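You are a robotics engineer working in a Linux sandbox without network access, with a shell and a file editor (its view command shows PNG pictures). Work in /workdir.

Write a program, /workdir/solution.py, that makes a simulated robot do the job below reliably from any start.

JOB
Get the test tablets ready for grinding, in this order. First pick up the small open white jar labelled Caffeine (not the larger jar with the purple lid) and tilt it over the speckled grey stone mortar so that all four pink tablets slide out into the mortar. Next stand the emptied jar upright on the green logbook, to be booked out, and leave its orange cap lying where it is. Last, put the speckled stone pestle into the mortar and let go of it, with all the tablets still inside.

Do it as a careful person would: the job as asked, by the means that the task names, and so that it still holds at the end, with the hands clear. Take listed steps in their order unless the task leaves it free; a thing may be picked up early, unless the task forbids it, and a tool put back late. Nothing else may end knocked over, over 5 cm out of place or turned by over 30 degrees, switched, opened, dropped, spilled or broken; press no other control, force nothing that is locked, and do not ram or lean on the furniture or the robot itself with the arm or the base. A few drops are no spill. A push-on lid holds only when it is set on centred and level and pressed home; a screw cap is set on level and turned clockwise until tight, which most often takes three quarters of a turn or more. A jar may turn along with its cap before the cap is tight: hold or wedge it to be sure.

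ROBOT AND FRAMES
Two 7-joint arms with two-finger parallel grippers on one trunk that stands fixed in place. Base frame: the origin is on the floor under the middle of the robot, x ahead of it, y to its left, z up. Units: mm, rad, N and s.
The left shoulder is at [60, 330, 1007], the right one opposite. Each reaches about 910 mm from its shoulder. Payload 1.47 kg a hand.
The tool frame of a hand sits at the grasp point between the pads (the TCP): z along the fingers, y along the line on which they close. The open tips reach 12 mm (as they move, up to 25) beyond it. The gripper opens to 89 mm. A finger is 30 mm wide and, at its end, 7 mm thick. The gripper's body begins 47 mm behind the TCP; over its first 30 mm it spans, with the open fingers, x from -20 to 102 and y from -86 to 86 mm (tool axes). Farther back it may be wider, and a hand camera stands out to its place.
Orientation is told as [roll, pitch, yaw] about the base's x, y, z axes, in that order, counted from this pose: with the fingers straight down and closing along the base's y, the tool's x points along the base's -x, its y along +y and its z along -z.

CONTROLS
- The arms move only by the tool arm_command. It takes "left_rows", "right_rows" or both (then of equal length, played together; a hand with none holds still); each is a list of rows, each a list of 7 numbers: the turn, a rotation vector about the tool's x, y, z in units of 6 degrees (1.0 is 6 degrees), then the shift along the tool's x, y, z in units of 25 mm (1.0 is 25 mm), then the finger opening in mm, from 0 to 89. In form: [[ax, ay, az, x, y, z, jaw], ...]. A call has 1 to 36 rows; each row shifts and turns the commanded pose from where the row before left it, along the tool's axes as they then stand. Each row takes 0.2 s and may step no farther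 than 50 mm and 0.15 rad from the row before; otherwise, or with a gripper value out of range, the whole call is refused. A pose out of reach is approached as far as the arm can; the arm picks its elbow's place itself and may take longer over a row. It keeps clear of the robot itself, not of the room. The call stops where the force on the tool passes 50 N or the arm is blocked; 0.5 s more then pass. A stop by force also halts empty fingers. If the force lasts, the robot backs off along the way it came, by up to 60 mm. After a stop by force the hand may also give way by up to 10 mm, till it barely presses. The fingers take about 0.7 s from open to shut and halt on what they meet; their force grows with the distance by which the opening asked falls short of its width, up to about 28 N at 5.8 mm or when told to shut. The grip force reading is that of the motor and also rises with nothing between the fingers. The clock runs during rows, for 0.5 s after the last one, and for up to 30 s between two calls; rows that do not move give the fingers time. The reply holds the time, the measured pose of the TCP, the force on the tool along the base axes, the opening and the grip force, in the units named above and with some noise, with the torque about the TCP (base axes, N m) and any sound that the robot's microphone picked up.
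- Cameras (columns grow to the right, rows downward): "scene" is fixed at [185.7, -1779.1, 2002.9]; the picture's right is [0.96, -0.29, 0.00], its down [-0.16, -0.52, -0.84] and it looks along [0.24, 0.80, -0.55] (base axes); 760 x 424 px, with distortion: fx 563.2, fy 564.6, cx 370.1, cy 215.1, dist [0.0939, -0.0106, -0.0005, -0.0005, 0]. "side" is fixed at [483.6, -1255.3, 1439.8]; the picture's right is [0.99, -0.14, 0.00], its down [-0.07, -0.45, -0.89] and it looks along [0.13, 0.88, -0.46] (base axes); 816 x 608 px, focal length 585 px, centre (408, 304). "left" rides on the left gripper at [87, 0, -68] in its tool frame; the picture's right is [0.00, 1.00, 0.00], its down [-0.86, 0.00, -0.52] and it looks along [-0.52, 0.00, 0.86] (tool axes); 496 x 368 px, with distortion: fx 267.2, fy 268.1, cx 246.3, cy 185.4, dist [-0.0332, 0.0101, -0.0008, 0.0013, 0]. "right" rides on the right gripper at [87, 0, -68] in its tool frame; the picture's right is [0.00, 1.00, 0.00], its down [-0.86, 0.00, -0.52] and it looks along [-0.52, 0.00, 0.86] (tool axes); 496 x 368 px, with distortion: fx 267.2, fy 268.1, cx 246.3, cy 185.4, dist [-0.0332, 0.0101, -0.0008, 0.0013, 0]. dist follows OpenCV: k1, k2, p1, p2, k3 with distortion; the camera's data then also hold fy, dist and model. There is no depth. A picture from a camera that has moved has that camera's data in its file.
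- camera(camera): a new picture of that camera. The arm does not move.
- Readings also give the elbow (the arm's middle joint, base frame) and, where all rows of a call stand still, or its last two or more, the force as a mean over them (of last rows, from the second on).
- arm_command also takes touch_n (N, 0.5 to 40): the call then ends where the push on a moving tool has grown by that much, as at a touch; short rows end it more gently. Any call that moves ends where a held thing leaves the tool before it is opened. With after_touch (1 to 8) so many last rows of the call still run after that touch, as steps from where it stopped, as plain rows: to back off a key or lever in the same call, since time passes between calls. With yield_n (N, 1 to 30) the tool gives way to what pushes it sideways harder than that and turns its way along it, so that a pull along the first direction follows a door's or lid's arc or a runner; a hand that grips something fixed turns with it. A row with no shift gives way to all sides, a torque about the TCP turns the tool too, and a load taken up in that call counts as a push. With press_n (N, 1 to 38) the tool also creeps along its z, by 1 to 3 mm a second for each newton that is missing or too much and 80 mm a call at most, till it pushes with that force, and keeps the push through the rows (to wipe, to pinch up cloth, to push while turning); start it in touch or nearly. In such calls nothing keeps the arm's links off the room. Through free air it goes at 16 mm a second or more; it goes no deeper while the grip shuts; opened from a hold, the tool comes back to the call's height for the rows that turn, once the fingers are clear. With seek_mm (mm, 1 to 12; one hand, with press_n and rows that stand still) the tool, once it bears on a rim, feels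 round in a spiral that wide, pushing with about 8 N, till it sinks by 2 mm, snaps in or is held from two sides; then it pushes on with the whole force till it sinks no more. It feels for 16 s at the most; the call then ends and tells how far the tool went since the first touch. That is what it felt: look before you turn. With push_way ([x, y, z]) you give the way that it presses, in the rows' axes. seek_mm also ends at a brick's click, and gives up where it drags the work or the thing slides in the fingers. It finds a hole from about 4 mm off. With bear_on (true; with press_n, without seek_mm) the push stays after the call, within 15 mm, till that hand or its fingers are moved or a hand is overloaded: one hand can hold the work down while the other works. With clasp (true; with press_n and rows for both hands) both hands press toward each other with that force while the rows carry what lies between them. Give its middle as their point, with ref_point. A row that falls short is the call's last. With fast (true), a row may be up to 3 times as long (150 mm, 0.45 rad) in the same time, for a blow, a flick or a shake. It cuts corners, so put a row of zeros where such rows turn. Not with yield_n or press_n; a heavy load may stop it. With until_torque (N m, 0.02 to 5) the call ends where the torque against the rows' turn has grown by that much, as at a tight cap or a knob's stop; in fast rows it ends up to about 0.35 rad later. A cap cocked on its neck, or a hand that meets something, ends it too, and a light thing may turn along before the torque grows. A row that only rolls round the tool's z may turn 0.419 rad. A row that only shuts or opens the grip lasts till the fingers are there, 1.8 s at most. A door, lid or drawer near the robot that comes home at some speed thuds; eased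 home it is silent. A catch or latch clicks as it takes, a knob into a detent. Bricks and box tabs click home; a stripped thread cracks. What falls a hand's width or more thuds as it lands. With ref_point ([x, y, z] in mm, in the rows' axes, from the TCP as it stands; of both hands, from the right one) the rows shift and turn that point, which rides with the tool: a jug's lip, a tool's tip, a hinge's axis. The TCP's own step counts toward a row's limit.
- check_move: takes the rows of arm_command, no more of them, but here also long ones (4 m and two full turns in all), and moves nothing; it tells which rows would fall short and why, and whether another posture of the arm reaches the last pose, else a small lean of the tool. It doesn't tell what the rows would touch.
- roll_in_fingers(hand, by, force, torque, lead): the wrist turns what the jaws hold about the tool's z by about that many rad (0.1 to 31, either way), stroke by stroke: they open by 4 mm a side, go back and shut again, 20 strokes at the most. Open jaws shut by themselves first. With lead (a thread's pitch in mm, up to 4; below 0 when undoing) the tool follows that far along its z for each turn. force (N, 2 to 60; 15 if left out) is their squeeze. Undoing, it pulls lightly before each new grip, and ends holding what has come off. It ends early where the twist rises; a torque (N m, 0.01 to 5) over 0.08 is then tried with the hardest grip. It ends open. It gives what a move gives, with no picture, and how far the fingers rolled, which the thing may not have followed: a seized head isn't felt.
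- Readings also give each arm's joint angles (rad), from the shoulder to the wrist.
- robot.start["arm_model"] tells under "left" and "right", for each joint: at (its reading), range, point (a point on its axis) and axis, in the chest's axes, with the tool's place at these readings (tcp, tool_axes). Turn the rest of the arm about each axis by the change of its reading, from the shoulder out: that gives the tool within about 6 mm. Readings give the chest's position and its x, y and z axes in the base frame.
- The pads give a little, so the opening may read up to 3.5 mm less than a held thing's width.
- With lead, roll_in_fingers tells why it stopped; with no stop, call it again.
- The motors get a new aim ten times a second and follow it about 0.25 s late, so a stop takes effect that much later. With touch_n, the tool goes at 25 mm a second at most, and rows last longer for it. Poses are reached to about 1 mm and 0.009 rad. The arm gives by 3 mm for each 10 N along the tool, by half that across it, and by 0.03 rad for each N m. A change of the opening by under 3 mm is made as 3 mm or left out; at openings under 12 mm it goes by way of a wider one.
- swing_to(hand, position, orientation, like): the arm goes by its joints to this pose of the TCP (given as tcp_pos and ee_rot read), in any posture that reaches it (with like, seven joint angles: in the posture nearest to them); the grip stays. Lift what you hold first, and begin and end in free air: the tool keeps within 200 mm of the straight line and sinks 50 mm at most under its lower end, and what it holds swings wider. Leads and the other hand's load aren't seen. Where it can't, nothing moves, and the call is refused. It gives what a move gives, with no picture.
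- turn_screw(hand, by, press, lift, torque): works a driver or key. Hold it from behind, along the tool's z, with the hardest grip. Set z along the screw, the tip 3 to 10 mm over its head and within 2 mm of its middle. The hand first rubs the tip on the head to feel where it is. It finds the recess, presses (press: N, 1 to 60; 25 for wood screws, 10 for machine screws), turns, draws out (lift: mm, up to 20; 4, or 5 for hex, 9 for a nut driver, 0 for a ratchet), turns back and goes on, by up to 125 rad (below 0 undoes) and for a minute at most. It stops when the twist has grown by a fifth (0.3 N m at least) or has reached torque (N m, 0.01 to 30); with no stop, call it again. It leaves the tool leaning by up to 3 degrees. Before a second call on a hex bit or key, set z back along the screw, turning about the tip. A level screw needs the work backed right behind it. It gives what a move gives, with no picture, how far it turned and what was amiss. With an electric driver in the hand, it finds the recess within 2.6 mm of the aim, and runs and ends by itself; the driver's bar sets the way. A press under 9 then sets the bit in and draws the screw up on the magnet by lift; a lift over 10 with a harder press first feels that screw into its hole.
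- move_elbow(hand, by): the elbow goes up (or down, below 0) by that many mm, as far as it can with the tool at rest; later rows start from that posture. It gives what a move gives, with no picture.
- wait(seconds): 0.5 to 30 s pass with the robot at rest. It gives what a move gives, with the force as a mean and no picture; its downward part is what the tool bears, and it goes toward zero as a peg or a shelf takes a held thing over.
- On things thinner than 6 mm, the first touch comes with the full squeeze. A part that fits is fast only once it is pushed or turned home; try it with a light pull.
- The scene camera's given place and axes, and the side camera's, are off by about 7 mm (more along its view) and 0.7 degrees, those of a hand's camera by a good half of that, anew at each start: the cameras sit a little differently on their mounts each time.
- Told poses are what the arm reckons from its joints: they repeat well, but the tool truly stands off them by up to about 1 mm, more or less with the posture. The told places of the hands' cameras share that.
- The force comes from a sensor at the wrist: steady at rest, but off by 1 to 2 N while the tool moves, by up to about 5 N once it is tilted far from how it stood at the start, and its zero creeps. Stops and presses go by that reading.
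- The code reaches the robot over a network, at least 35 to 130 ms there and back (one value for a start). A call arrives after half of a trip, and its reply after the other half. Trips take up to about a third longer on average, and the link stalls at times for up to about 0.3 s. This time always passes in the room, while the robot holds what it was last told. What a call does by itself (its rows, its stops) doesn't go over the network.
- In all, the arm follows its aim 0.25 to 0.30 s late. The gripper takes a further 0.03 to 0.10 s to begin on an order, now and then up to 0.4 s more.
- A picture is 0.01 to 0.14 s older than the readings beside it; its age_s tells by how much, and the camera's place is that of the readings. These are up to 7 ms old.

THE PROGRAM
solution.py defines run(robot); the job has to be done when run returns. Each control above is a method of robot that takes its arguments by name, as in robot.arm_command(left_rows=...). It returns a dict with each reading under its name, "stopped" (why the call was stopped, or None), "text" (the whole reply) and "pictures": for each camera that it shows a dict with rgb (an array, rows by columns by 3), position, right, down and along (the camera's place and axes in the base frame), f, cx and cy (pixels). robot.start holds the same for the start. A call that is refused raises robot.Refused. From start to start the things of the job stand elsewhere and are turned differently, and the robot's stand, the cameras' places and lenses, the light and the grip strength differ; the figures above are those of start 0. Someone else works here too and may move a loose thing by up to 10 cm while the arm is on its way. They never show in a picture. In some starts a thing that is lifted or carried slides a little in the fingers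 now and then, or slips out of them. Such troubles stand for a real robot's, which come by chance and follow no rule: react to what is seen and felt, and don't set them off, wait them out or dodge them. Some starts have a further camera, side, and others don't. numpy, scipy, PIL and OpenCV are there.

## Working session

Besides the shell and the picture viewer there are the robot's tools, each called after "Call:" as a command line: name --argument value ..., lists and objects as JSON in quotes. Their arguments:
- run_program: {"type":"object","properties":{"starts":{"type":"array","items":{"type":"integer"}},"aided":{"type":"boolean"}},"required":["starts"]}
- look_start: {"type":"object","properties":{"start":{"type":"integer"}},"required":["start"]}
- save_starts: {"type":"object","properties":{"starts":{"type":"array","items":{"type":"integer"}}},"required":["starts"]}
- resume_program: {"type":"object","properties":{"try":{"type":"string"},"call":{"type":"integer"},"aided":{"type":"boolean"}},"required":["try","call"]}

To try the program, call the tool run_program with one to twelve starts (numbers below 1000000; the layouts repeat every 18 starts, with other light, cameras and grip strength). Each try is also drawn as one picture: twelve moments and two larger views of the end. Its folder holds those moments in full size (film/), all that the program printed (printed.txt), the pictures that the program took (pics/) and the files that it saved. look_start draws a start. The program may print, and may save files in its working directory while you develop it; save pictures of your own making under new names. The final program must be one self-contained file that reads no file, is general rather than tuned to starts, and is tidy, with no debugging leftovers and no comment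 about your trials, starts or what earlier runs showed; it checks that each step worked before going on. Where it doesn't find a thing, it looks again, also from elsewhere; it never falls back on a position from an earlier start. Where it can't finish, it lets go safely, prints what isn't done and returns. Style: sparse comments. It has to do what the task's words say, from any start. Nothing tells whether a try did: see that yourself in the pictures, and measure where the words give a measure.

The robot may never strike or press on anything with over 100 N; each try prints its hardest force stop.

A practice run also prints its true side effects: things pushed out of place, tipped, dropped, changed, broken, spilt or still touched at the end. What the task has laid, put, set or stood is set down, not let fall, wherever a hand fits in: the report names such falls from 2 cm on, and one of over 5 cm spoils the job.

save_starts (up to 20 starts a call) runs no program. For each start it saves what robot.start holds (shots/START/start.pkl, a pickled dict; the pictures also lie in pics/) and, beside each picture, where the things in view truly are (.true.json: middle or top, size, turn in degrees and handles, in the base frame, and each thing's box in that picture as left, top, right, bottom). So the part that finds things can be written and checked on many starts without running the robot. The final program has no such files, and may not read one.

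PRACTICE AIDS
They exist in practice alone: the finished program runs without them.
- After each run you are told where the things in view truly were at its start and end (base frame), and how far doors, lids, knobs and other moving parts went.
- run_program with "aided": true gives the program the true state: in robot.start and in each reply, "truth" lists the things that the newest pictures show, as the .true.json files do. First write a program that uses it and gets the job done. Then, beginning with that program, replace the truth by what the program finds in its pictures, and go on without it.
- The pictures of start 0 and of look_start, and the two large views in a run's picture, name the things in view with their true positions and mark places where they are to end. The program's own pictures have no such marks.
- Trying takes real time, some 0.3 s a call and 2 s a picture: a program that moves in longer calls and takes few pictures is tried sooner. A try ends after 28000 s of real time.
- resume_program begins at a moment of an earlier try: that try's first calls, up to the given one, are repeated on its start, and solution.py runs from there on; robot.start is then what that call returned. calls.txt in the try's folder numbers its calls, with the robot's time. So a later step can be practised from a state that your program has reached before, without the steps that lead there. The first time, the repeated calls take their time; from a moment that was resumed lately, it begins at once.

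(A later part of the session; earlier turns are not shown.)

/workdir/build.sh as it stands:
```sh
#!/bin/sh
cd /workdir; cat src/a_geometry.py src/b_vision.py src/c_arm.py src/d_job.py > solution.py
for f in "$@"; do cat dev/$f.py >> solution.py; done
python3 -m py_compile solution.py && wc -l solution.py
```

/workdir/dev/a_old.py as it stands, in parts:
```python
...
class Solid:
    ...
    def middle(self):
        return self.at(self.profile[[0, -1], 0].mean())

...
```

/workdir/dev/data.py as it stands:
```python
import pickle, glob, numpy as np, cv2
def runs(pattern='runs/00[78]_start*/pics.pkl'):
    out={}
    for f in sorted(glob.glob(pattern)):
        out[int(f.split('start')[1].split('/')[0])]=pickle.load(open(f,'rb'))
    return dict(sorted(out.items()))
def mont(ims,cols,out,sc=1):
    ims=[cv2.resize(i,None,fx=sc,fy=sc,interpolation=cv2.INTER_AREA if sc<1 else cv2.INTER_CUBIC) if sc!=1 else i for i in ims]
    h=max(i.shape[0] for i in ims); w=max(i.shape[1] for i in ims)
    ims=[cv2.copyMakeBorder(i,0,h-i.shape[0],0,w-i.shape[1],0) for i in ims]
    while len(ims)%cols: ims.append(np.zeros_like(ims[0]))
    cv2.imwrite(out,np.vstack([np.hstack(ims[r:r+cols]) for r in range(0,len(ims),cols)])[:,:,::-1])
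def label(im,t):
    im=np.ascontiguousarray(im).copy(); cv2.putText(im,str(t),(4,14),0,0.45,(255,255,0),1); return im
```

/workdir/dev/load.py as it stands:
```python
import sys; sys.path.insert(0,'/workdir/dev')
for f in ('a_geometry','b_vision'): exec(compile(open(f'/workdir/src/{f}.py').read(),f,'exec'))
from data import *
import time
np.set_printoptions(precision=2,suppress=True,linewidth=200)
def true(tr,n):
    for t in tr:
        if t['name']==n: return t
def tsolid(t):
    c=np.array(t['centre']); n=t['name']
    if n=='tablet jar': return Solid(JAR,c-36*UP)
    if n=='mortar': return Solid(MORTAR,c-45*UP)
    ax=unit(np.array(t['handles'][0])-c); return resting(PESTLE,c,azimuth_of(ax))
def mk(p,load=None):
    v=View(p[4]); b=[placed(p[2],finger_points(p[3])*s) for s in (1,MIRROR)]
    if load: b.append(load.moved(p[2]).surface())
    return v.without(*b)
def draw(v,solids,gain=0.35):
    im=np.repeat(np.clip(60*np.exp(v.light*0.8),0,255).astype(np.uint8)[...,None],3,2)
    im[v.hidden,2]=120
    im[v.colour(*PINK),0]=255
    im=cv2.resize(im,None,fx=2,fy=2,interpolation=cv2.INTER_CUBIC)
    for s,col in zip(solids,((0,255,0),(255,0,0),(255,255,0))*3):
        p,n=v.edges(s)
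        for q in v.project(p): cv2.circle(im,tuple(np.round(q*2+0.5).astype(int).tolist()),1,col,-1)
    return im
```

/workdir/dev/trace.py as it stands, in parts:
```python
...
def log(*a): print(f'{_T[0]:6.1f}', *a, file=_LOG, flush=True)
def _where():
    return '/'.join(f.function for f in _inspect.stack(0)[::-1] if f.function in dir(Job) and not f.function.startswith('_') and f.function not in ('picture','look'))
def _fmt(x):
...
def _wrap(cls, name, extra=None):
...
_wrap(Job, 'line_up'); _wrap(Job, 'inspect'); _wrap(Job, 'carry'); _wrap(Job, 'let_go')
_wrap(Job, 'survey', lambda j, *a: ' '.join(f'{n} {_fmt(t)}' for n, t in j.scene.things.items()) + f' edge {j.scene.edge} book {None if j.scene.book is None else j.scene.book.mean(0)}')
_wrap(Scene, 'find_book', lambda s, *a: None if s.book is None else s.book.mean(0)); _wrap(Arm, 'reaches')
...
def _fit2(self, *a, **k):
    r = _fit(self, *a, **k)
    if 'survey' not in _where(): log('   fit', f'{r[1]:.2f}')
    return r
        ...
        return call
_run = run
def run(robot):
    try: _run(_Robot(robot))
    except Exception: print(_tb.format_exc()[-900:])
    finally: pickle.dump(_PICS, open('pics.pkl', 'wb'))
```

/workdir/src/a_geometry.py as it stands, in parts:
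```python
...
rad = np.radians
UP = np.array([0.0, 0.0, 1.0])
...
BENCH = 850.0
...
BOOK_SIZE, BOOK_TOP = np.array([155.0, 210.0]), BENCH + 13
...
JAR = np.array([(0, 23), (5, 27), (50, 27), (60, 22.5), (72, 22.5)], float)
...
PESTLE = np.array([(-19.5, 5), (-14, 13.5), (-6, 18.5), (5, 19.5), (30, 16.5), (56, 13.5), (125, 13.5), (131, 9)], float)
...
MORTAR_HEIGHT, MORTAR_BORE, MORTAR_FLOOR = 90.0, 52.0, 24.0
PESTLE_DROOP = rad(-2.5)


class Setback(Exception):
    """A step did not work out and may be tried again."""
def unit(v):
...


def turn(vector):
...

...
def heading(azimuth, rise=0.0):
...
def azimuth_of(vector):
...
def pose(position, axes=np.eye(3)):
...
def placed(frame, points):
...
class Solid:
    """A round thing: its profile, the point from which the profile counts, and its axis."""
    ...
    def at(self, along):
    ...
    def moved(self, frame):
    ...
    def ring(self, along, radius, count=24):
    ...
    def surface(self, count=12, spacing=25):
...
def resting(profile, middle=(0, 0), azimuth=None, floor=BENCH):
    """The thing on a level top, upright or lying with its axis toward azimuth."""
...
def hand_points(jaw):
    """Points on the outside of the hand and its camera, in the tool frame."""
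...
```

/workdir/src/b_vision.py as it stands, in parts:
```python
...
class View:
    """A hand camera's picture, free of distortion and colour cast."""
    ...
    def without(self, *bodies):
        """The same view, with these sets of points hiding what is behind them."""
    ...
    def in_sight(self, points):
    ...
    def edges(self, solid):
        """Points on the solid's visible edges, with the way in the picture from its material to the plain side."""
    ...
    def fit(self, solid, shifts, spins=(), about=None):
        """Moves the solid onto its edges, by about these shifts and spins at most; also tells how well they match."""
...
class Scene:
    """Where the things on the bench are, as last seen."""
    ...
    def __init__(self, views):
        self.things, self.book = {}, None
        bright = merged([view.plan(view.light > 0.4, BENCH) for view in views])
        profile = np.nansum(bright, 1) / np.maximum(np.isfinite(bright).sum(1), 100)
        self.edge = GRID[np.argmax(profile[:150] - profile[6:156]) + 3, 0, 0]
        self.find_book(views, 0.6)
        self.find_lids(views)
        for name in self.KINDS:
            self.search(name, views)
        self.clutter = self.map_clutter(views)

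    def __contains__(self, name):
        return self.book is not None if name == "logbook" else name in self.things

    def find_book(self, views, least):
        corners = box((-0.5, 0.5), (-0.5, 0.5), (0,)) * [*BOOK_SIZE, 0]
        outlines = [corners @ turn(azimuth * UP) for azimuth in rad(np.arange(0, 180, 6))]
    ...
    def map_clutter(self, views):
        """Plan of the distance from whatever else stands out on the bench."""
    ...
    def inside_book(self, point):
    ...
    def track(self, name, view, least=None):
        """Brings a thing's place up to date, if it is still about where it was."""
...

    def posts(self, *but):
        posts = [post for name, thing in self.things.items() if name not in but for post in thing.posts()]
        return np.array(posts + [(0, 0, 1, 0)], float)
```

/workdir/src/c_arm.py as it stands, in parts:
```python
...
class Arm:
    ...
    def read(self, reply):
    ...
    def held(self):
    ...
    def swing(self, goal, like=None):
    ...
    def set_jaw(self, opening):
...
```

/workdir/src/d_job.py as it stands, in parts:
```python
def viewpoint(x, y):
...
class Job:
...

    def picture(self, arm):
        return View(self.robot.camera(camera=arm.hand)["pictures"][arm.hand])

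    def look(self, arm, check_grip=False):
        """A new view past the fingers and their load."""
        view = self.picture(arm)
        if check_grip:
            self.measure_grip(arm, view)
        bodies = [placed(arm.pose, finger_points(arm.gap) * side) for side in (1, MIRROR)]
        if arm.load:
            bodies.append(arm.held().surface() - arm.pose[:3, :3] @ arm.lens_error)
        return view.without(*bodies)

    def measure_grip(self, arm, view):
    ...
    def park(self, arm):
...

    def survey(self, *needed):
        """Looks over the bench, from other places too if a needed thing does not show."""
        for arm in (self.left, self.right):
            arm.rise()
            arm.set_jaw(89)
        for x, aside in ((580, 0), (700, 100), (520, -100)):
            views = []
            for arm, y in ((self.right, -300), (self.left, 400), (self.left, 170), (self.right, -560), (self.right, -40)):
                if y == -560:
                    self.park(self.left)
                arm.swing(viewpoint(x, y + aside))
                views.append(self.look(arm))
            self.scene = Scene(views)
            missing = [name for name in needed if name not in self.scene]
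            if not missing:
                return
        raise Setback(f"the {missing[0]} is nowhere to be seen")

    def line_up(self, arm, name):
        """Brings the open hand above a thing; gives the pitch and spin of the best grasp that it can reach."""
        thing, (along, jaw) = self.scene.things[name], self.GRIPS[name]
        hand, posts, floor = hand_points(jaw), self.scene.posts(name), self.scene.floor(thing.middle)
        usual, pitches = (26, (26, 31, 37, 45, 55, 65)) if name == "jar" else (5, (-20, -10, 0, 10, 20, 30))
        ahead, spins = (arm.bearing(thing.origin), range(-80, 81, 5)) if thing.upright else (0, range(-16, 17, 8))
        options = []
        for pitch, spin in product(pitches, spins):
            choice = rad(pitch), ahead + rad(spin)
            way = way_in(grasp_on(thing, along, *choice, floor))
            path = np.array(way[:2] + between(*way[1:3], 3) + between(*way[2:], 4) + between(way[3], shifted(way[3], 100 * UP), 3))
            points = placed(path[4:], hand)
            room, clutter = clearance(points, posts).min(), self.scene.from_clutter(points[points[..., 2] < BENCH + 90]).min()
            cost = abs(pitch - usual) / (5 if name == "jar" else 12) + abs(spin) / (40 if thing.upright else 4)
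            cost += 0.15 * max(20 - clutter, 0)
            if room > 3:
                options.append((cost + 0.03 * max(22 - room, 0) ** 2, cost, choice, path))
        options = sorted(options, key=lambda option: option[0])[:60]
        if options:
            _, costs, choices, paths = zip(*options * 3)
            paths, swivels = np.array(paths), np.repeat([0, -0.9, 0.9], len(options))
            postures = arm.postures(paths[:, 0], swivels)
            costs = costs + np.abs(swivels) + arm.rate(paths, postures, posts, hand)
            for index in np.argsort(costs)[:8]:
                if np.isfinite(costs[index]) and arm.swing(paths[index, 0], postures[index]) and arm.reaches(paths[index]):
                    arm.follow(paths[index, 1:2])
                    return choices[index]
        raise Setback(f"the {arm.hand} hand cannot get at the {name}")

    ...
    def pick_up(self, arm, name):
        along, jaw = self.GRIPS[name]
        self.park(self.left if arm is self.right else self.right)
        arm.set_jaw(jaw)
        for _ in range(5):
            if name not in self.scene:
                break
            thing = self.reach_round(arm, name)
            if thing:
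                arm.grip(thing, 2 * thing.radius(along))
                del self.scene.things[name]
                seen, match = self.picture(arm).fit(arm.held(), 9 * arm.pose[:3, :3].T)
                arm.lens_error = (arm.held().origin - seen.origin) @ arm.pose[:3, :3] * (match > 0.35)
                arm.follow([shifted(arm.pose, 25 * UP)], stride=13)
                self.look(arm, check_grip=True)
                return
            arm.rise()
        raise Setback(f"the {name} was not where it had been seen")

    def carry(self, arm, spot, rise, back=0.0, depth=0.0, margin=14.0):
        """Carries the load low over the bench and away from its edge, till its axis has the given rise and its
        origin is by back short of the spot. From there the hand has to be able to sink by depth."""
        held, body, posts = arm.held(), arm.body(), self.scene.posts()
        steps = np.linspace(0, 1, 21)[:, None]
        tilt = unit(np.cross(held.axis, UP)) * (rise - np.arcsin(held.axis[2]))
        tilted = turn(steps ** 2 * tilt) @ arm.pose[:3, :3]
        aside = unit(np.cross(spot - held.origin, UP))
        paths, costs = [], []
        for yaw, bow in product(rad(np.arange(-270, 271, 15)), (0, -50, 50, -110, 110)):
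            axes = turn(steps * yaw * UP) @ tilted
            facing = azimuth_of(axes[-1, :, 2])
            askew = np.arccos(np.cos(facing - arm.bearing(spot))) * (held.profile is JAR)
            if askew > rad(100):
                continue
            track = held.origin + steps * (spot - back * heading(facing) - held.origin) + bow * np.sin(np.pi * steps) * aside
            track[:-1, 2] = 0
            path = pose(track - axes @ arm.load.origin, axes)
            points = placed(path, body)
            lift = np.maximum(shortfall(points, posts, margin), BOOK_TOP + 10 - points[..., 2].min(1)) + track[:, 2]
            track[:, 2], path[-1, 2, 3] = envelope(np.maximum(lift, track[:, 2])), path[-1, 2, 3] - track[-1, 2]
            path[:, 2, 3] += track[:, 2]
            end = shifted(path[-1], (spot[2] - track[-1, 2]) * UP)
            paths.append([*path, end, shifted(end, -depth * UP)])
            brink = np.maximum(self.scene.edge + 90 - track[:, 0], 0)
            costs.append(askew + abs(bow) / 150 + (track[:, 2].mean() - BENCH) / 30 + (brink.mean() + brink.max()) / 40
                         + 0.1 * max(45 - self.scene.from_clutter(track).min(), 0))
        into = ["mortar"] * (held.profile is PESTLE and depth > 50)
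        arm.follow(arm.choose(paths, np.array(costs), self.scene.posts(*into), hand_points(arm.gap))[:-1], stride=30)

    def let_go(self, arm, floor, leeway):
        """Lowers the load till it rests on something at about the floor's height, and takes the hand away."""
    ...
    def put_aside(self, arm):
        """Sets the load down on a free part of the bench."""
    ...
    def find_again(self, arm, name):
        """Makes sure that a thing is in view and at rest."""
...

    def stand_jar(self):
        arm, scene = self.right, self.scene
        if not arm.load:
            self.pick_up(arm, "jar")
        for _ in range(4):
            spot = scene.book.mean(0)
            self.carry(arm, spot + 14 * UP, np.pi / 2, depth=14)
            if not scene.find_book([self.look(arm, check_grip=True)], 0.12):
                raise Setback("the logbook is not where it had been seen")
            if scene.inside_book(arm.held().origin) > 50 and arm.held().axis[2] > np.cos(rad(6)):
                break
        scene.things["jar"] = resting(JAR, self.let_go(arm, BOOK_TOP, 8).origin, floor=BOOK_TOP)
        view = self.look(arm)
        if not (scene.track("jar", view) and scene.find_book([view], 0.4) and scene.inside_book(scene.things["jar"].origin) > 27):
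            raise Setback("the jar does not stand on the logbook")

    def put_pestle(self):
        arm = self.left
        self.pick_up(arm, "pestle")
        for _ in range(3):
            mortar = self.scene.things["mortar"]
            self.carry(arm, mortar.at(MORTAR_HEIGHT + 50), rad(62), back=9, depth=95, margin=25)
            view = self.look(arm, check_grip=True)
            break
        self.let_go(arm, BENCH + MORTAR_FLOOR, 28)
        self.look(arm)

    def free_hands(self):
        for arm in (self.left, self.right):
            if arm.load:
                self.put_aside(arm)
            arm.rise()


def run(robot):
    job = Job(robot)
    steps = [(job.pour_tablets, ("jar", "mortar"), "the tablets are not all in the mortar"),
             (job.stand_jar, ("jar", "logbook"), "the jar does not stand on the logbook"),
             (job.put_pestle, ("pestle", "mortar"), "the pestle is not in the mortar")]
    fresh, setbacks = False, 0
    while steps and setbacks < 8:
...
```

View /workdir/v/a.png

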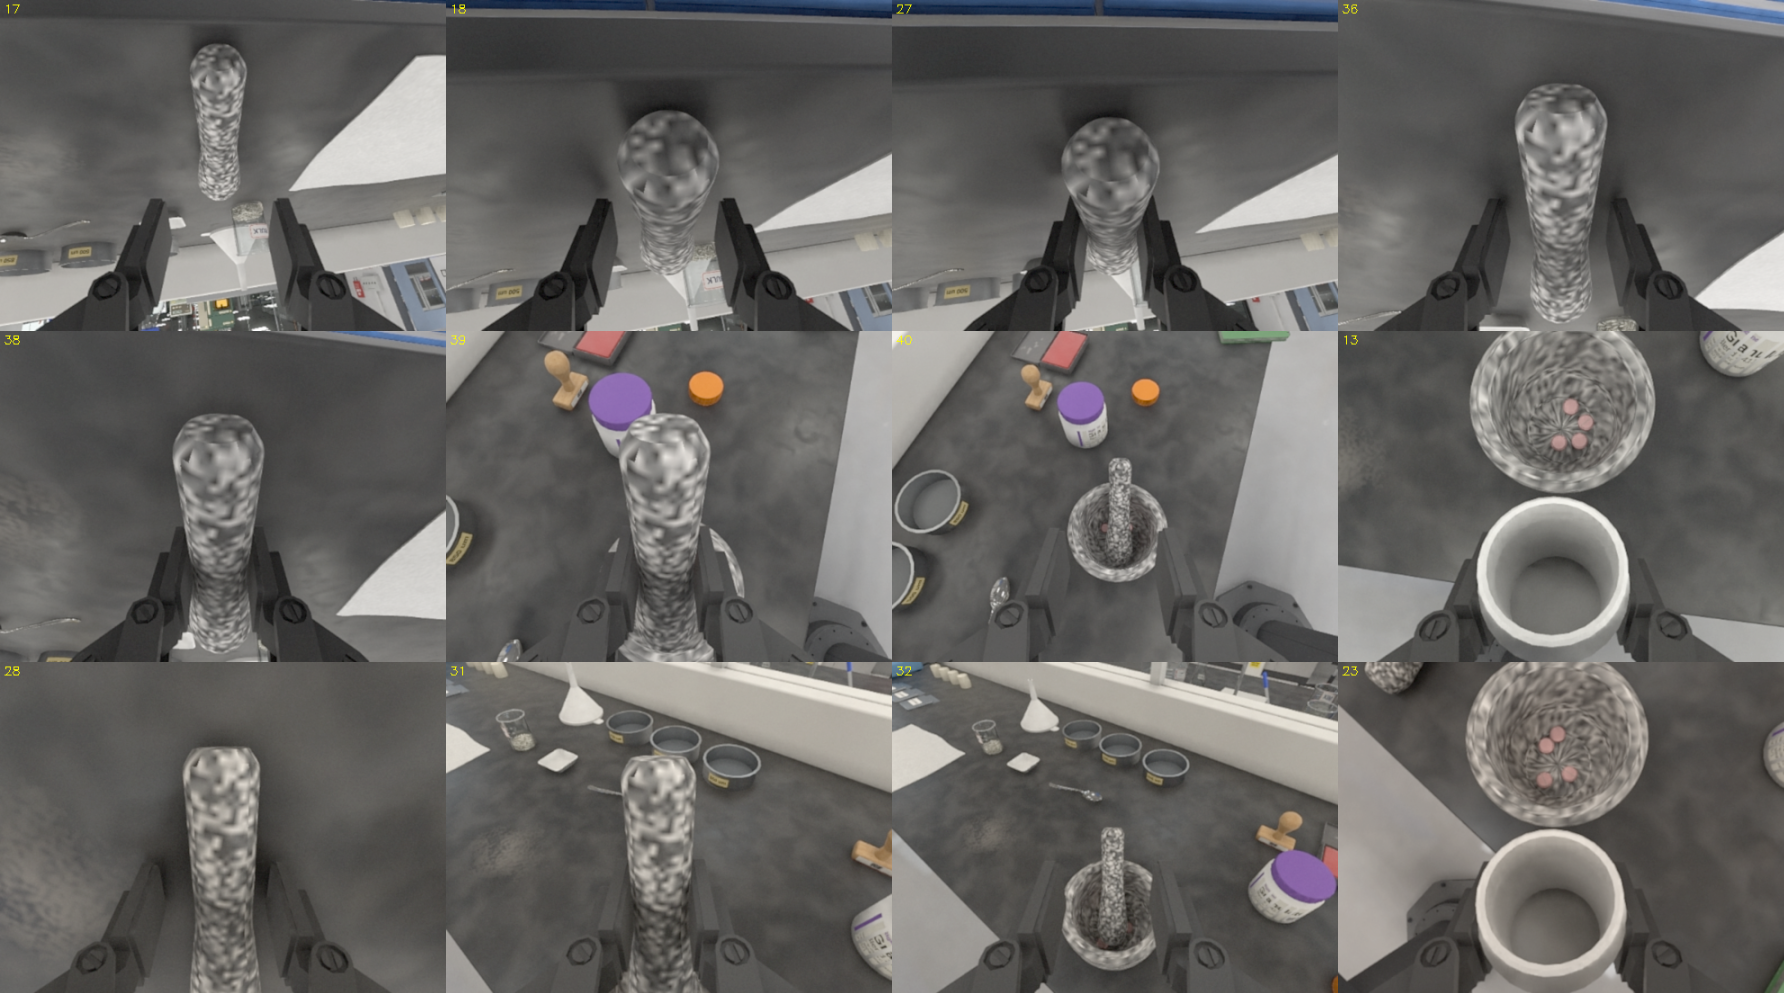

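```bash
cd /workdir && cat > dev/s2.py <<'E'
exec(open('dev/load.py').read())
R=runs()
for s,P in R.items():
    tr={}
    for p in P[:6]:
        for t in p[5]: tr.setdefault(t['name'],t)
    pe=tr['pestle']; ax=unit(np.array(pe['handles'][0])-pe['centre'])
    print(s,*[(n[:3],[int(v) for v in tr[n]['centre'][:2]]) for n in ('tablet jar','mortar','pestle')],round(np.degrees(azimuth_of(ax))), [p[0] for p in P[-4:]])
import pickle
st=pickle.load(open(glob.glob('shots/*/start.pkl')[0],'rb'))
print(np.array(st['arm_model']['left']['range']))
E
python3 dev/s2.py; cat runs/009_start0/calls.txt | head -8
```

```text
0 ('tab', [595, -288]) ('mor', [718, -57]) ('pes', [632, 362]) -174 ['seated', 'released', 'done', 'final']
1 ('tab', [668, -172]) ('mor', [647, 0]) ('pes', [728, 268]) -21 ['approach', 'taken', 'setback', 'setback']
2 ('tab', [577, -156]) ('mor', [623, -19]) ('pes', [705, 169]) -86 ['seated', 'released', 'done', 'final']
3 ('tab', [538, -191]) ('mor', [550, 25]) ('pes', [530, 360]) 92 ['seated', 'released', 'done', 'final']
4 ('tab', [548, 10]) ('mor', [675, 187]) ('pes', [619, 412]) -160 ['seated', 'released', 'done', 'final']
5 ('tab', [580, -206]) ('mor', [722, 33]) ('pes', [706, 316]) -18 ['seated', 'released', 'done', 'final']
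6 ('tab', [690, -18]) ('mor', [642, 111]) ('pes', [640, 308]) 114 ['seated', 'released', 'done', 'final']
7 ('tab', [587, -296]) ('mor', [636, -57]) ('pes', [589, 221]) 40 ['seated', 'released', 'done', 'final']
8 ('tab', [582, -350]) ('mor', [612, -57]) ('pes', [613, 301]) -81 ['seated', 'released', 'done', 'final']
9 ('tab', [713, -197]) ('mor', [725, 14]) ('pes', [757, 405]) 33 ['seated', 'released', 'done', 'final']
10 ('tab', [604, -158]) ('mor', [614, -14]) ('pes', [731, 250]) 134 ['seated', 'released', 'done', 'final']
11 ('tab', [814, -438]) ('mor', [672, -14]) ('pes', [641, 232]) 57 ['approach', 'taken', 'setback', 'setback']
12 ('tab', [851, -112]) ('mor', [632, 107]) ('pes', [718, 360]) -6 ['back', 'upright', 'setback', 'setback']
13 ('tab', [848, -276]) ('mor', [646, -23]) ('pes', [695, 137]) 57 ['seated', 'released', 'done', 'final']
14 ('tab', [574, -242]) ('mor', [671, -46]) ('pes', [631, 161]) 107 ['seated', 'released', 'done', 'final']
15 ('tab', [662, -150]) ('mor', [552, -19]) ('pes', [644, 98]) -170 ['seated', 'released', 'done', 'final']
16 ('tab', [826, -95]) ('mor', [659, -17]) ('pes', [671, 189]) 6 ['', '', 'setback', 'setback']
17 ('tab', [692, -5]) ('mor', [571, 146]) ('pes', [567, 310]) -165 ['seated', 'released', 'setback', 'setback']
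[[-3.05  3.05]
 [-2.02  2.06]
 [-3.05  3.05]
 [-0.05  3.16]
 [-3.05  3.05]
 [-1.66  3.11]
 [-3.05  3.05]]
1 0.9 s arm_command
2 1.7 s arm_command
3 5.4 s swing_to
4 5.5 s camera
5 8.9 s swing_to
6 9.2 s camera
7 11.2 s swing_to
8 11.3 s camera
```

```bash
cd /workdir && cat > dev/s3.py <<'E'
exec(open('dev/load.py').read())
R=runs()
g=lambda im:(255*(im/255.)**0.6).astype(np.uint8)
ims=[]
def lean(v,m,az,mask):
    guess=Solid(PESTLE,m.at(46),heading(az,rad(52)))
    if mask: v=v.without(m.ring(90,50))
    return v.fit(guess,8*np.eye(3)[:2],[rad(20)*UP,rad(10)*heading(az+np.pi/2)],0)
for s,P in R.items():
    if P[-1][0]!='final': continue
    out=[]
    for p in P[-2:]:
        t=true(p[5],'mortar'); pe=true(p[5],'pestle')
        if not t or not pe: continue
        m=tsolid(t); v=mk(p); ax=unit(np.array(pe['handles'][0])-pe['centre']); az=azimuth_of(ax)
        f,ma=lean(v,m,az+0.15,0); f2,ma2=lean(v,m,az+0.15,1)
        fp=max(lean(v,m,az+a,0)[1] for a in (1.5,3,4.5))
        out.append((p[0],round(np.degrees(np.arcsin(ax[2]))),round(ma,2),round(ma2,2),'fp',round(fp,2)))
        if p[0]=='done': ims.append(draw(v,[f,f2]))
    fps=[]
    for p in P[:5]:
        t=true(p[5],'mortar')
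        if t and mk(p).in_sight(tsolid(t).surface()).mean()>0.9:
            fps.append(round(max(lean(mk(p),tsolid(t),a,0)[1] for a in rad(np.arange(0,360,60))),2))
    print(s,out,fps)
mont(ims[:12],4,'v/a.png',0.45)
E
python3 dev/s3.py 2>&1 | sed 's/np.float[0-9]*//g'
```

```text
0 [('done', 45, (0.61), (0.8), 'fp', (0.38)), ('final', 45, (0.62), (0.81), 'fp', (0.4))] [(0.43), (0.41), (0.4)]
2 [('done', 40, (0.52), (0.77), 'fp', (0.48)), ('final', 40, (0.59), (0.7), 'fp', (0.38))] [(0.42), (0.4)]
3 [('done', 46, (0.6), (0.63), 'fp', (0.41)), ('final', 46, (0.59), (0.58), 'fp', (0.33))] [(0.35)]
4 [('done', 44, (0.62), (0.81), 'fp', (0.43)), ('final', 44, (0.57), (0.76), 'fp', (0.34))] [(0.46), (0.38), (0.43)]
5 [('done', 42, (0.59), (0.8), 'fp', (0.43)), ('final', 42, (0.61), (0.76), 'fp', (0.4))] [(0.38), (0.39)]
6 [('done', 44, (0.68), (0.81), 'fp', (0.45)), ('final', 44, (0.65), (0.77), 'fp', (0.41))] [(0.4), (0.39)]
7 [('done', 44, (0.65), (0.8), 'fp', (0.49)), ('final', 44, (0.63), (0.79), 'fp', (0.37))] [(0.4), (0.39), (0.37)]
8 [('done', 39, (0.56), (0.66), 'fp', (0.43)), ('final', 39, (0.52), (0.62), 'fp', (0.4))] [(0.36)]
9 [('done', 39, (0.67), (0.83), 'fp', (0.48)), ('final', 39, (0.64), (0.84), 'fp', (0.33))] [(0.39), (0.37)]
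10 [('done', 46, (0.7), (0.84), 'fp', (0.4)), ('final', 46, (0.67), (0.83), 'fp', (0.38))] [(0.4), (0.36)]
13 [('done', 48, (0.69), (0.83), 'fp', (0.52)), ('final', 48, (0.7), (0.83), 'fp', (0.41))] [(0.37), (0.42), (0.35)]
14 [('done', 41, (0.63), (0.8), 'fp', (0.44)), ('final', 41, (0.6), (0.78), 'fp', (0.34))] [(0.41), (0.43), (0.38)]
15 [('done', 40, (0.5), (0.52), 'fp', (0.46)), ('final', 40, (0.5), (0.51), 'fp', (0.38))] [(0.38)]
```

View /workdir/v/a.png

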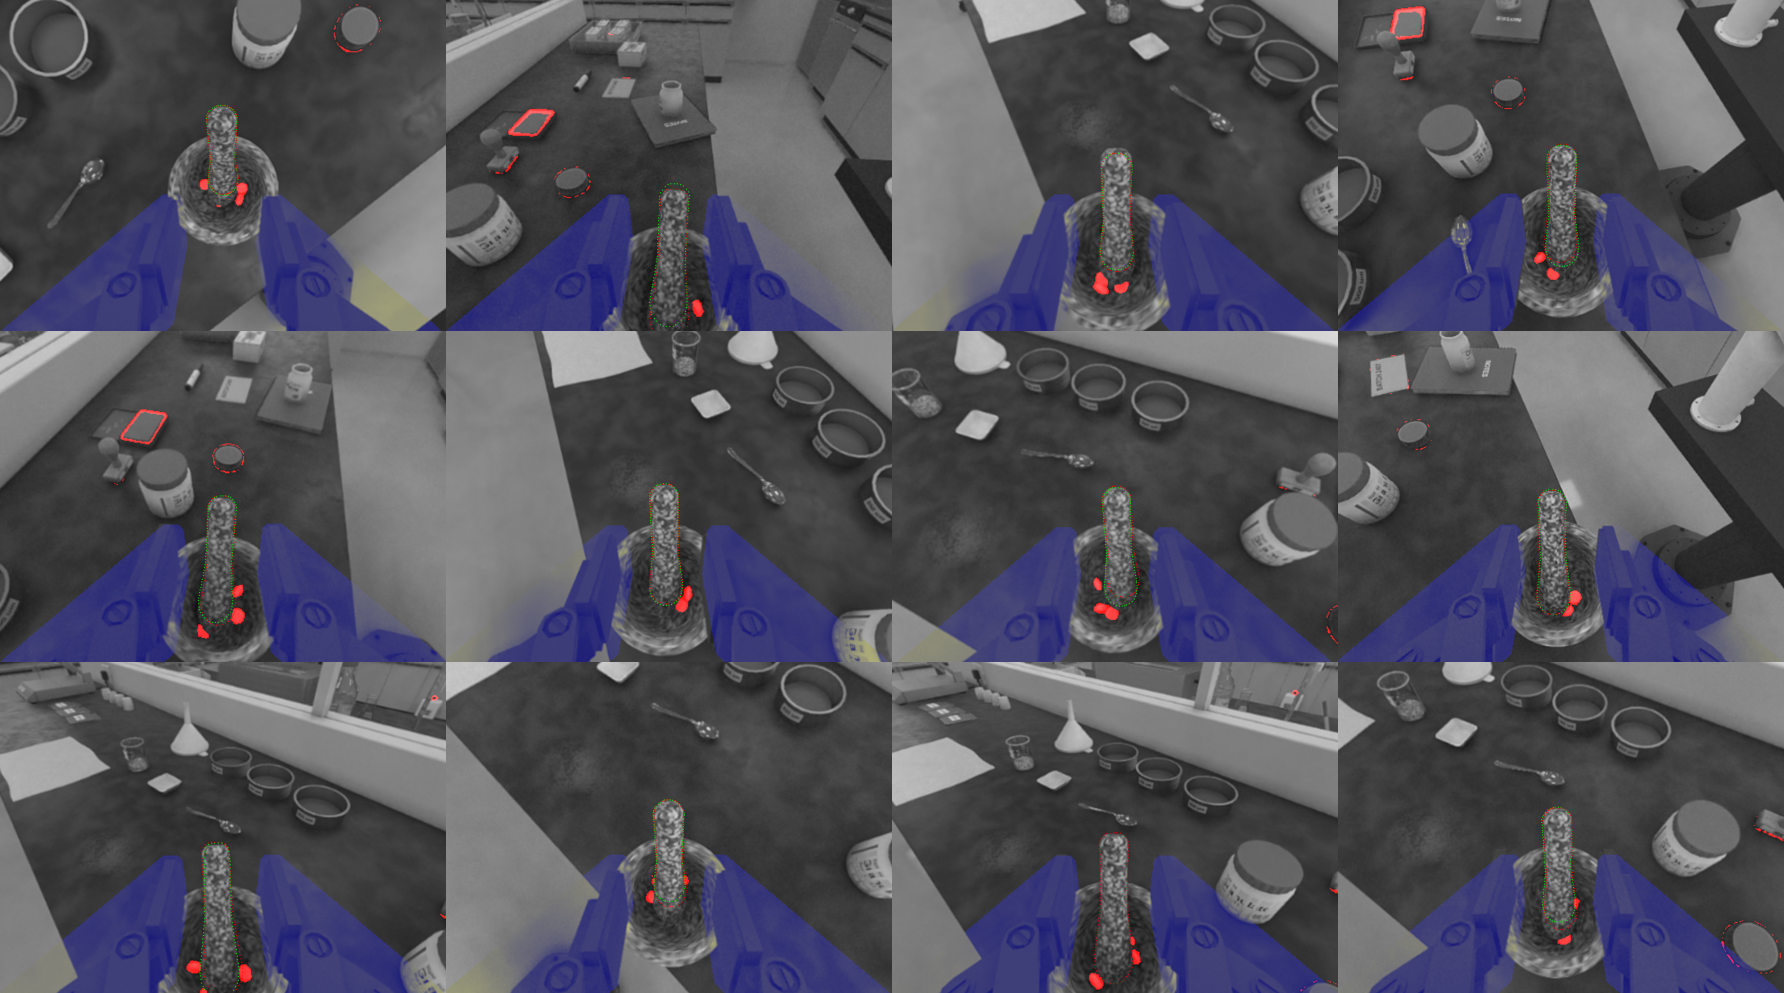

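```bash
cd /workdir && python3 - <<'E'
import re
p='src/a_geometry.py'; s=open(p).read()
s=s.replace("PESTLE_DROOP = rad(-2.5)\n","PESTLE_DROOP, PESTLE_LEAN, PESTLE_SEAT = rad(-2.5), rad(45), 47.0\n")
open(p,'w').write(s)

p='src/b_vision.py'; s=open(p).read()
s=s.replace('''    def posts(self, *but):''','''    def pestle_in_mortar(self, views, azimuths):
        """Whether the pestle's handle shows over the mortar's rim, toward one of the azimuths."""
        mortar = self.things["mortar"]
        for view, azimuth in product([view.without(mortar.ring(MORTAR_HEIGHT, MORTAR_BORE)) for view in views], azimuths):
            guess = Solid(PESTLE, mortar.at(PESTLE_SEAT), heading(azimuth, PESTLE_LEAN))
            spins = [rad(18) * UP, rad(9) * heading(azimuth + np.pi / 2)]
            if view.fit(guess, [12 * guess.axis, 6 * heading(azimuth + np.pi / 2)], spins, 0)[1] > 0.55:
                return True
        return False

    def posts(self, *but):''')
open(p,'w').write(s)
E
cat > dev/s3.py <<'E'
exec(open('dev/load.py').read())
R=runs()
def lean(v,m,az):
    guess=Solid(PESTLE,m.at(PESTLE_SEAT),heading(az,PESTLE_LEAN))
    v=v.without(m.ring(90,MORTAR_BORE))
    f,ma=v.fit(guess,[12*guess.axis,6*heading(az+np.pi/2)],[rad(18)*UP,rad(9)*heading(az+np.pi/2)],0)
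    return round(float(ma),2),len(v.edges(f)[0])
for s,P in R.items():
    if P[-1][0]!='final': continue
    out=[]
    for p in P[-2:-1]:
        t=true(p[5],'mortar'); pe=true(p[5],'pestle')
        if not t or not pe: continue
        m=tsolid(t); v=mk(p); ax=unit(np.array(pe['handles'][0])-pe['centre']); az=azimuth_of(ax)
        m=m.moved(pose(np.array([4,-4,0.])))
        out.append((lean(v,m,az+0.15),'fp',max(lean(v,m,az+a) for a in (1.5,3,4.5))))
    fps=[]
    for p in P[:5]:
        t=true(p[5],'mortar')
        if t and mk(p).in_sight(tsolid(t).surface()).mean()>0.9:
            fps.append(max(lean(mk(p),tsolid(t),a) for a in rad(np.arange(0,360,30))))
    print(s,out,fps)
E
python3 dev/s3.py 2>&1
```

```text
0 [((0.86, 38), 'fp', (0.0, 18))] [(0.65, 22), (0.56, 15), (0.62, 27)]
2 [((0.78, 32), 'fp', (0.0, 0))] [(0.34, 30), (0.38, 23)]
3 [((0.8, 44), 'fp', (0.0, 15))] [(0.36, 16)]
4 [((0.85, 38), 'fp', (0.0, 24))] [(0.59, 27), (0.58, 15), (0.55, 27)]
5 [((0.7, 36), 'fp', (0.0, 12))] [(0.58, 25), (0.56, 25)]
6 [((0.8, 40), 'fp', (0.0, 16))] [(0.62, 0), (0.37, 50)]
7 [((0.87, 38), 'fp', (0.0, 19))] [(0.56, 20), (0.52, 33), (0.55, 22)]
8 [((0.72, 32), 'fp', (0.0, 21))] [(0.55, 18)]
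9 [((0.84, 35), 'fp', (0.0, 0))] [(0.53, 36), (0.21, 28)]
10 [((0.88, 39), 'fp', (0.0, 21))] [(0.47, 40), (0.67, 19)]
13 [((0.83, 40), 'fp', (0.0, 0))] [(0.54, 30), (0.57, 24), (0.52, 45)]
14 [((0.82, 41), 'fp', (0.0, 18))] [(0.6, 30), (0.52, 33), (0.54, 13)]
15 [((0.54, 36), 'fp', (0.0, 21))] [(0.44, 39)]
```

```bash
cd /workdir && python3 - <<'E'
s=open('dev/s3.py').read()
s=s.replace("""    v=v.without(m.ring(90,MORTAR_BORE))
    f,ma=v.fit(guess,[12*guess.axis,6*heading(az+np.pi/2)],[rad(18)*UP,rad(9)*heading(az+np.pi/2)],0)
    return round(float(ma),2),len(v.edges(f)[0])""","""    ms=[w.fit(guess,[12*guess.axis,6*heading(az+np.pi/2)],[rad(18)*UP,rad(9)*heading(az+np.pi/2)],0)[1] for w in (v,v.without(m.ring(90,MORTAR_BORE)),v.without(m.ring(90,60)))]
    return tuple(round(float(x),2) for x in [np.mean(ms[:2])]+ms)""")
open('dev/s3.py','w').write(s)
E
python3 dev/s3.py 2>&1
```

```text
0 [((0.73, 0.61, 0.86, 0.93), 'fp', (0.19, 0.39, 0.0, 0.0))] [(0.53, 0.41, 0.65, 0.0), (0.44, 0.41, 0.47, 0.0), (0.5, 0.37, 0.62, 0.0)]
2 [((0.71, 0.64, 0.78, 0.83), 'fp', (0.25, 0.51, 0.0, 0.0))] [(0.32, 0.3, 0.34, 0.38), (0.37, 0.39, 0.35, 0.35)]
3 [((0.74, 0.67, 0.8, 0.85), 'fp', (0.24, 0.48, 0.0, 0.0))] [(0.32, 0.28, 0.36, 0.0)]
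4 [((0.74, 0.63, 0.85, 0.86), 'fp', (0.21, 0.43, 0.0, 0.0))] [(0.49, 0.38, 0.59, 0.0), (0.47, 0.36, 0.58, 0.0), (0.48, 0.41, 0.55, 0.0)]
5 [((0.65, 0.61, 0.7, 0.76), 'fp', (0.22, 0.43, 0.0, 0.0))] [(0.46, 0.35, 0.58, 0.0), (0.47, 0.38, 0.56, 0.0)]
6 [((0.73, 0.65, 0.8, 0.87), 'fp', (0.24, 0.47, 0.0, 0.0))] [(0.51, 0.4, 0.62, 0.0), (0.37, 0.42, 0.32, 0.0)]
7 [((0.77, 0.67, 0.87, 0.86), 'fp', (0.22, 0.44, 0.0, 0.0))] [(0.45, 0.34, 0.56, 0.0), (0.43, 0.34, 0.52, 0.0), (0.42, 0.3, 0.55, 0.0)]
8 [((0.68, 0.64, 0.72, 0.8), 'fp', (0.22, 0.44, 0.0, 0.0))] [(0.43, 0.34, 0.52, 0.0)]
9 [((0.67, 0.51, 0.84, 0.87), 'fp', (0.22, 0.43, 0.0, 0.0))] [(0.46, 0.4, 0.52, 0.0), (0.21, 0.21, 0.21, 0.0)]
10 [((0.78, 0.69, 0.88, 0.89), 'fp', (0.19, 0.39, 0.0, 0.0))] [(0.44, 0.4, 0.47, 0.53), (0.5, 0.34, 0.67, 0.0)]
13 [((0.74, 0.66, 0.83, 0.87), 'fp', (0.23, 0.45, 0.0, 0.0))] [(0.46, 0.39, 0.54, 0.0), (0.47, 0.38, 0.57, 0.0), (0.43, 0.34, 0.52, 0.58)]
14 [((0.74, 0.67, 0.82, 0.9), 'fp', (0.21, 0.42, 0.0, 0.0))] [(0.48, 0.36, 0.6, 0.0), (0.46, 0.4, 0.52, 0.0), (0.4, 0.27, 0.54, 0.0)]
15 [((0.53, 0.53, 0.54, 0.56), 'fp', (0.24, 0.47, 0.0, 0.0))] [(0.37, 0.31, 0.44, 0.0)]
```

```bash
cd /workdir && python3 - <<'E'
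p='src/b_vision.py'; s=open(p).read()
a=s.index("    def pestle_in_mortar"); b=s.index("    def posts(self, *but)")
s=s[:a]+'''    def pestle_in_mortar(self, view, azimuth, least):
        """Whether the pestle shows in the mortar, with its handle over the rim toward about that azimuth."""
        mortar, aside = self.things["mortar"], heading(azimuth + np.pi / 2)
        guess = Solid(PESTLE, mortar.at(PESTLE_SEAT), heading(azimuth, PESTLE_LEAN))
        return np.mean([part.fit(guess, [12 * guess.axis, 6 * aside], [rad(18) * UP, rad(9) * aside], 0)[1]
                        for part in (view, view.without(mortar.ring(MORTAR_HEIGHT, MORTAR_BORE)))]) > least

'''+s[b:]
s=s.replace('''        self.clutter = self.map_clutter(views)

    def __contains__(self, name):
        return self.book is not None if name == "logbook" else name in self.things
''','''        self.clutter = self.map_clutter(views)
        self.pestle_placed = "mortar" in self and "pestle" not in self and any(
            self.pestle_in_mortar(view, azimuth, 0.57) for view, azimuth in product(views, rad(np.arange(0, 360, 30))))

    def __contains__(self, name):
        return self.book is not None if name == "logbook" else name in self.things
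''')
open(p,'w').write(s)

p='src/d_job.py'; s=open(p).read()
s=s.replace('''        if arm.load:
            bodies.append(arm.held().surface() - arm.pose[:3, :3] @ arm.lens_error)
        return view.without(*bodies)
''','''        other = self.other(arm)
        if arm.load:
            bodies.append(arm.held().surface() - arm.pose[:3, :3] @ arm.lens_error)
        elif other.load:
            bodies += [other.held().surface(), placed(other.pose, hand_points(other.gap))]
        return view.without(*bodies)
''')
s=s.replace('''    def picture(self, arm):
        return View(self.robot.camera(camera=arm.hand)["pictures"][arm.hand])
''','''    def other(self, arm):
        return self.left if arm is self.right else self.right

    def picture(self, arm):
        reply = self.robot.camera(camera=arm.hand)
        self.left.read(reply)
        self.right.read(reply)
        return View(reply["pictures"][arm.hand])
''')
s=s.replace('''            missing = [name for name in needed if name not in self.scene]
''','''            missing = [name for name in needed if name not in self.scene and not (name == "pestle" and self.scene.pestle_placed)]
''')
s=s.replace("(5, (-20, -10, 0, 10, 20, 30))","(5, (-10, 0, 8, 16))")
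s=s.replace('''        self.park(self.left if arm is self.right else self.right)
        arm.set_jaw(jaw)
''','''        arm.set_jaw(jaw)
''')
s=s.replace('''        tilted = turn(steps ** 2 * tilt) @ arm.pose[:3, :3]
''','''        tilted = turn((np.minimum(2 * steps, 1) if held.profile is JAR else steps ** 2) * tilt) @ arm.pose[:3, :3]
''')
a=s.index("    def stand_jar"); 
s=s[:a]+'''    def stand_jar(self):
        arm, scene = self.right, self.scene
        if not arm.load:
            if self.jar_on_book():
                return
            self.pick_up(arm, "jar")
        for _ in range(4):
            self.carry(arm, scene.book.mean(0) + 14 * UP, np.pi / 2, depth=14)
            if not scene.find_book([self.look(arm, check_grip=True)], 0.12):
                raise Setback("the logbook is not where it had been seen")
            if scene.inside_book(arm.held().origin) > 50 and arm.held().axis[2] > np.cos(rad(6)):
                break
        else:
            raise Setback("the jar does not come level above the logbook")
        scene.things["jar"] = resting(JAR, self.let_go(arm, BOOK_TOP, 8).origin, floor=BOOK_TOP)
        view = self.look(arm)
        if not (scene.track("jar", view) and scene.find_book([view], 0.4) and self.jar_on_book()):
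            raise Setback("the jar does not stand on the logbook")

    def jar_on_book(self):
        jar = self.scene.things["jar"]
        return jar.upright and self.scene.inside_book(jar.origin) > 35

    def put_pestle(self):
        """The held pestle hides the mortar from its own hand's camera, so the other hand keeps watch."""
        arm, scene = self.left, self.scene
        if scene.pestle_placed:
            return
        self.right.swing(viewpoint(*scene.things["mortar"].origin[:2] - (130, 270)))
        self.find_again(self.right, "mortar")
        self.pick_up(arm, "pestle")
        for _ in range(4):
            rise = min(rad(62), rad(66) - np.arcsin(arm.load.axis[2]))
            spot = scene.things["mortar"].at(MORTAR_HEIGHT + 30)
            self.carry(arm, spot, rise, back=9, depth=75, margin=16)
            self.look(arm, check_grip=True)
            self.find_again(self.right, "mortar")
            aside = arm.held().origin + 9 * heading(arm.facing) - scene.things["mortar"].origin
            if np.linalg.norm(aside[:2]) < 9 and abs(np.arcsin(arm.held().axis[2]) - rise) < rad(9):
                break
        else:
            raise Setback("the pestle does not come above the mortar's middle")
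        self.let_go(arm, BENCH + MORTAR_FLOOR, 28)
        if not scene.pestle_in_mortar(self.look(arm), arm.facing, 0.42):
            raise Setback("the pestle does not show in the mortar")

    def free_hands(self):
        for arm in (self.left, self.right):
            try:
                if arm.load:
                    self.put_aside(arm)
            except (Setback, self.robot.Refused):
                if arm.load:
                    self.let_go(arm, BENCH, np.inf)
            arm.rise()


def run(robot):
    job = Job(robot)
    steps = [(job.pour_tablets, ("jar", "mortar"), "the tablets are not all in the mortar"),
             (job.stand_jar, ("jar", "logbook"), "the jar does not stand on the logbook"),
             (job.put_pestle, ("pestle", "mortar"), "the pestle is not in the mortar")]
    fresh, setbacks = False, 0
    while steps and setbacks < 8:
        step, needed, _ = steps[0]
        try:
            if not fresh or not all(name in job.scene or job.right.load for name in needed):
                job.free_hands()
                job.survey(*needed)
            fresh = True
            step()
            steps.pop(0)
        except (Setback, robot.Refused) as setback:
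            print(f"Setback: {setback}.")
            fresh, setbacks = False, setbacks + 1
    for finish in (job.free_hands, lambda: job.park(job.right), lambda: job.park(job.left)):
        try:
            finish()
        except (Setback, robot.Refused) as setback:
            print(f"Setback: {setback}.")
    print("Not done: " + "; ".join(undone for *_, undone in steps) + "." if steps else "Done.")
'''
open(p,'w').write(s)
E
grep -n "park" src/d_job.py
```

```text
74:    def park(self, arm):
87:                    self.park(self.left)
368:    for finish in (job.free_hands, lambda: job.park(job.right), lambda: job.park(job.left)):
```

```bash
cd /workdir && python3 - <<'E'
p='src/b_vision.py'; s=open(p).read()
a=s.index("    def pestle_in_mortar"); b=s.index("    def posts(self, *but)")
s=s[:a]+'''    def find_pestle_in_mortar(self, views, azimuths, least):
        """Looks for the pestle leaning in the mortar, with its handle over the rim toward one of the azimuths."""
        mortar = self.things["mortar"]
        for view, azimuth in product(views, azimuths):
            guess = Solid(PESTLE, mortar.at(PESTLE_SEAT), heading(azimuth, PESTLE_LEAN))
            aside = heading(azimuth + np.pi / 2)
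            matches = [part.fit(guess, [12 * guess.axis, 6 * aside], [rad(18) * UP, rad(9) * aside], 0)[1]
                       for part in (view, view.without(mortar.ring(MORTAR_HEIGHT, MORTAR_BORE)))]
            if np.mean(matches) > least:
                self.things["pestle"] = guess
                return True
        return False

'''+s[b:]
a=s.index("        self.clutter = self.map_clutter(views)"); b=s.index("    def __contains__")
s=s[:a]+'''        if "mortar" in self and "pestle" not in self:
            self.find_pestle_in_mortar(views, rad(np.arange(0, 360, 30)), 0.57)
        self.clutter = self.map_clutter(views)

'''+s[b:]
open(p,'w').write(s)

p='src/d_job.py'; s=open(p).read()
a=s.index("    def survey("); b=s.index("    def line_up")
s=s[:a]+'''    def missing(self, names):
        return [name for name in names if name not in self.scene and not (name == "jar" and self.right.load)]

    def survey(self, wanted):
        """Looks over the bench, from other places too if a wanted thing does not show."""
        self.free_hands()
        for arm in (self.left, self.right):
            arm.set_jaw(89)
        for x, aside in ((580, 0), (700, 100), (520, -100), (640, 0)):
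            views = []
            for arm, y in ((self.right, -300), (self.left, 400), (self.left, 170), (self.right, -560), (self.right, -40)):
                if y == -560:
                    self.park(self.left)
                arm.swing(viewpoint(x, y + aside))
                views.append(self.look(arm))
            self.scene = Scene(views)
            if not self.missing(wanted):
                return

'''+s[b:]
s=s.replace('''        if scene.pestle_placed:
''','''        if scene.things["pestle"].axis[2] > 0.5:
''')
s=s.replace("scene.pestle_in_mortar(self.look(arm), arm.facing, 0.42)","scene.find_pestle_in_mortar([self.look(arm)], [arm.facing], 0.42)")
a=s.index("    fresh, setbacks = False, 0"); b=s.index("    for finish in")
s=s[:a]+'''    surveyed, setbacks = False, 0
    while steps and setbacks < 10:
        step, needed, _ = steps[0]
        try:
            if not surveyed or job.missing(needed):
                job.survey([name for _, names, _ in steps for name in names])
                surveyed = True
            if job.missing(needed):
                print(f"The {job.missing(needed)[0]} is nowhere to be seen.")
                break
            step()
            steps.pop(0)
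        except (Setback, robot.Refused) as setback:
            print(f"Setback: {setback}.")
            surveyed, setbacks = False, setbacks + 1
'''+s[b:]
s=s.replace('''        other = self.other(arm)
''','''        other = self.left if arm is self.right else self.right
''').replace('''    def other(self, arm):
        return self.left if arm is self.right else self.right

''','')
open(p,'w').write(s)

p='dev/trace.py'; s=open(p).read()
s=s.replace("if 'survey' not in _where(): log('   fit'","if not _where().endswith('survey'): log('   fit'")
s=s.replace("_wrap(Job, 'survey', lambda j, *a: ' '.join(f'{n} {_fmt(t)}' for n, t in j.scene.things.items())","_wrap(Job, 'survey', lambda j, *a: ' '.join(f'{n} {t.middle.round()}{\"\" if t.upright else t.axis.round(1)}' for n, t in j.scene.things.items())")
s=s.replace("_run = run\n","""_run = run
_print = print
def print(*a): _print(*a); log('PRINT', *a)
""")
open(p,'w').write(s)
E
./build.sh trace
```

```text
1084 solution.py
```

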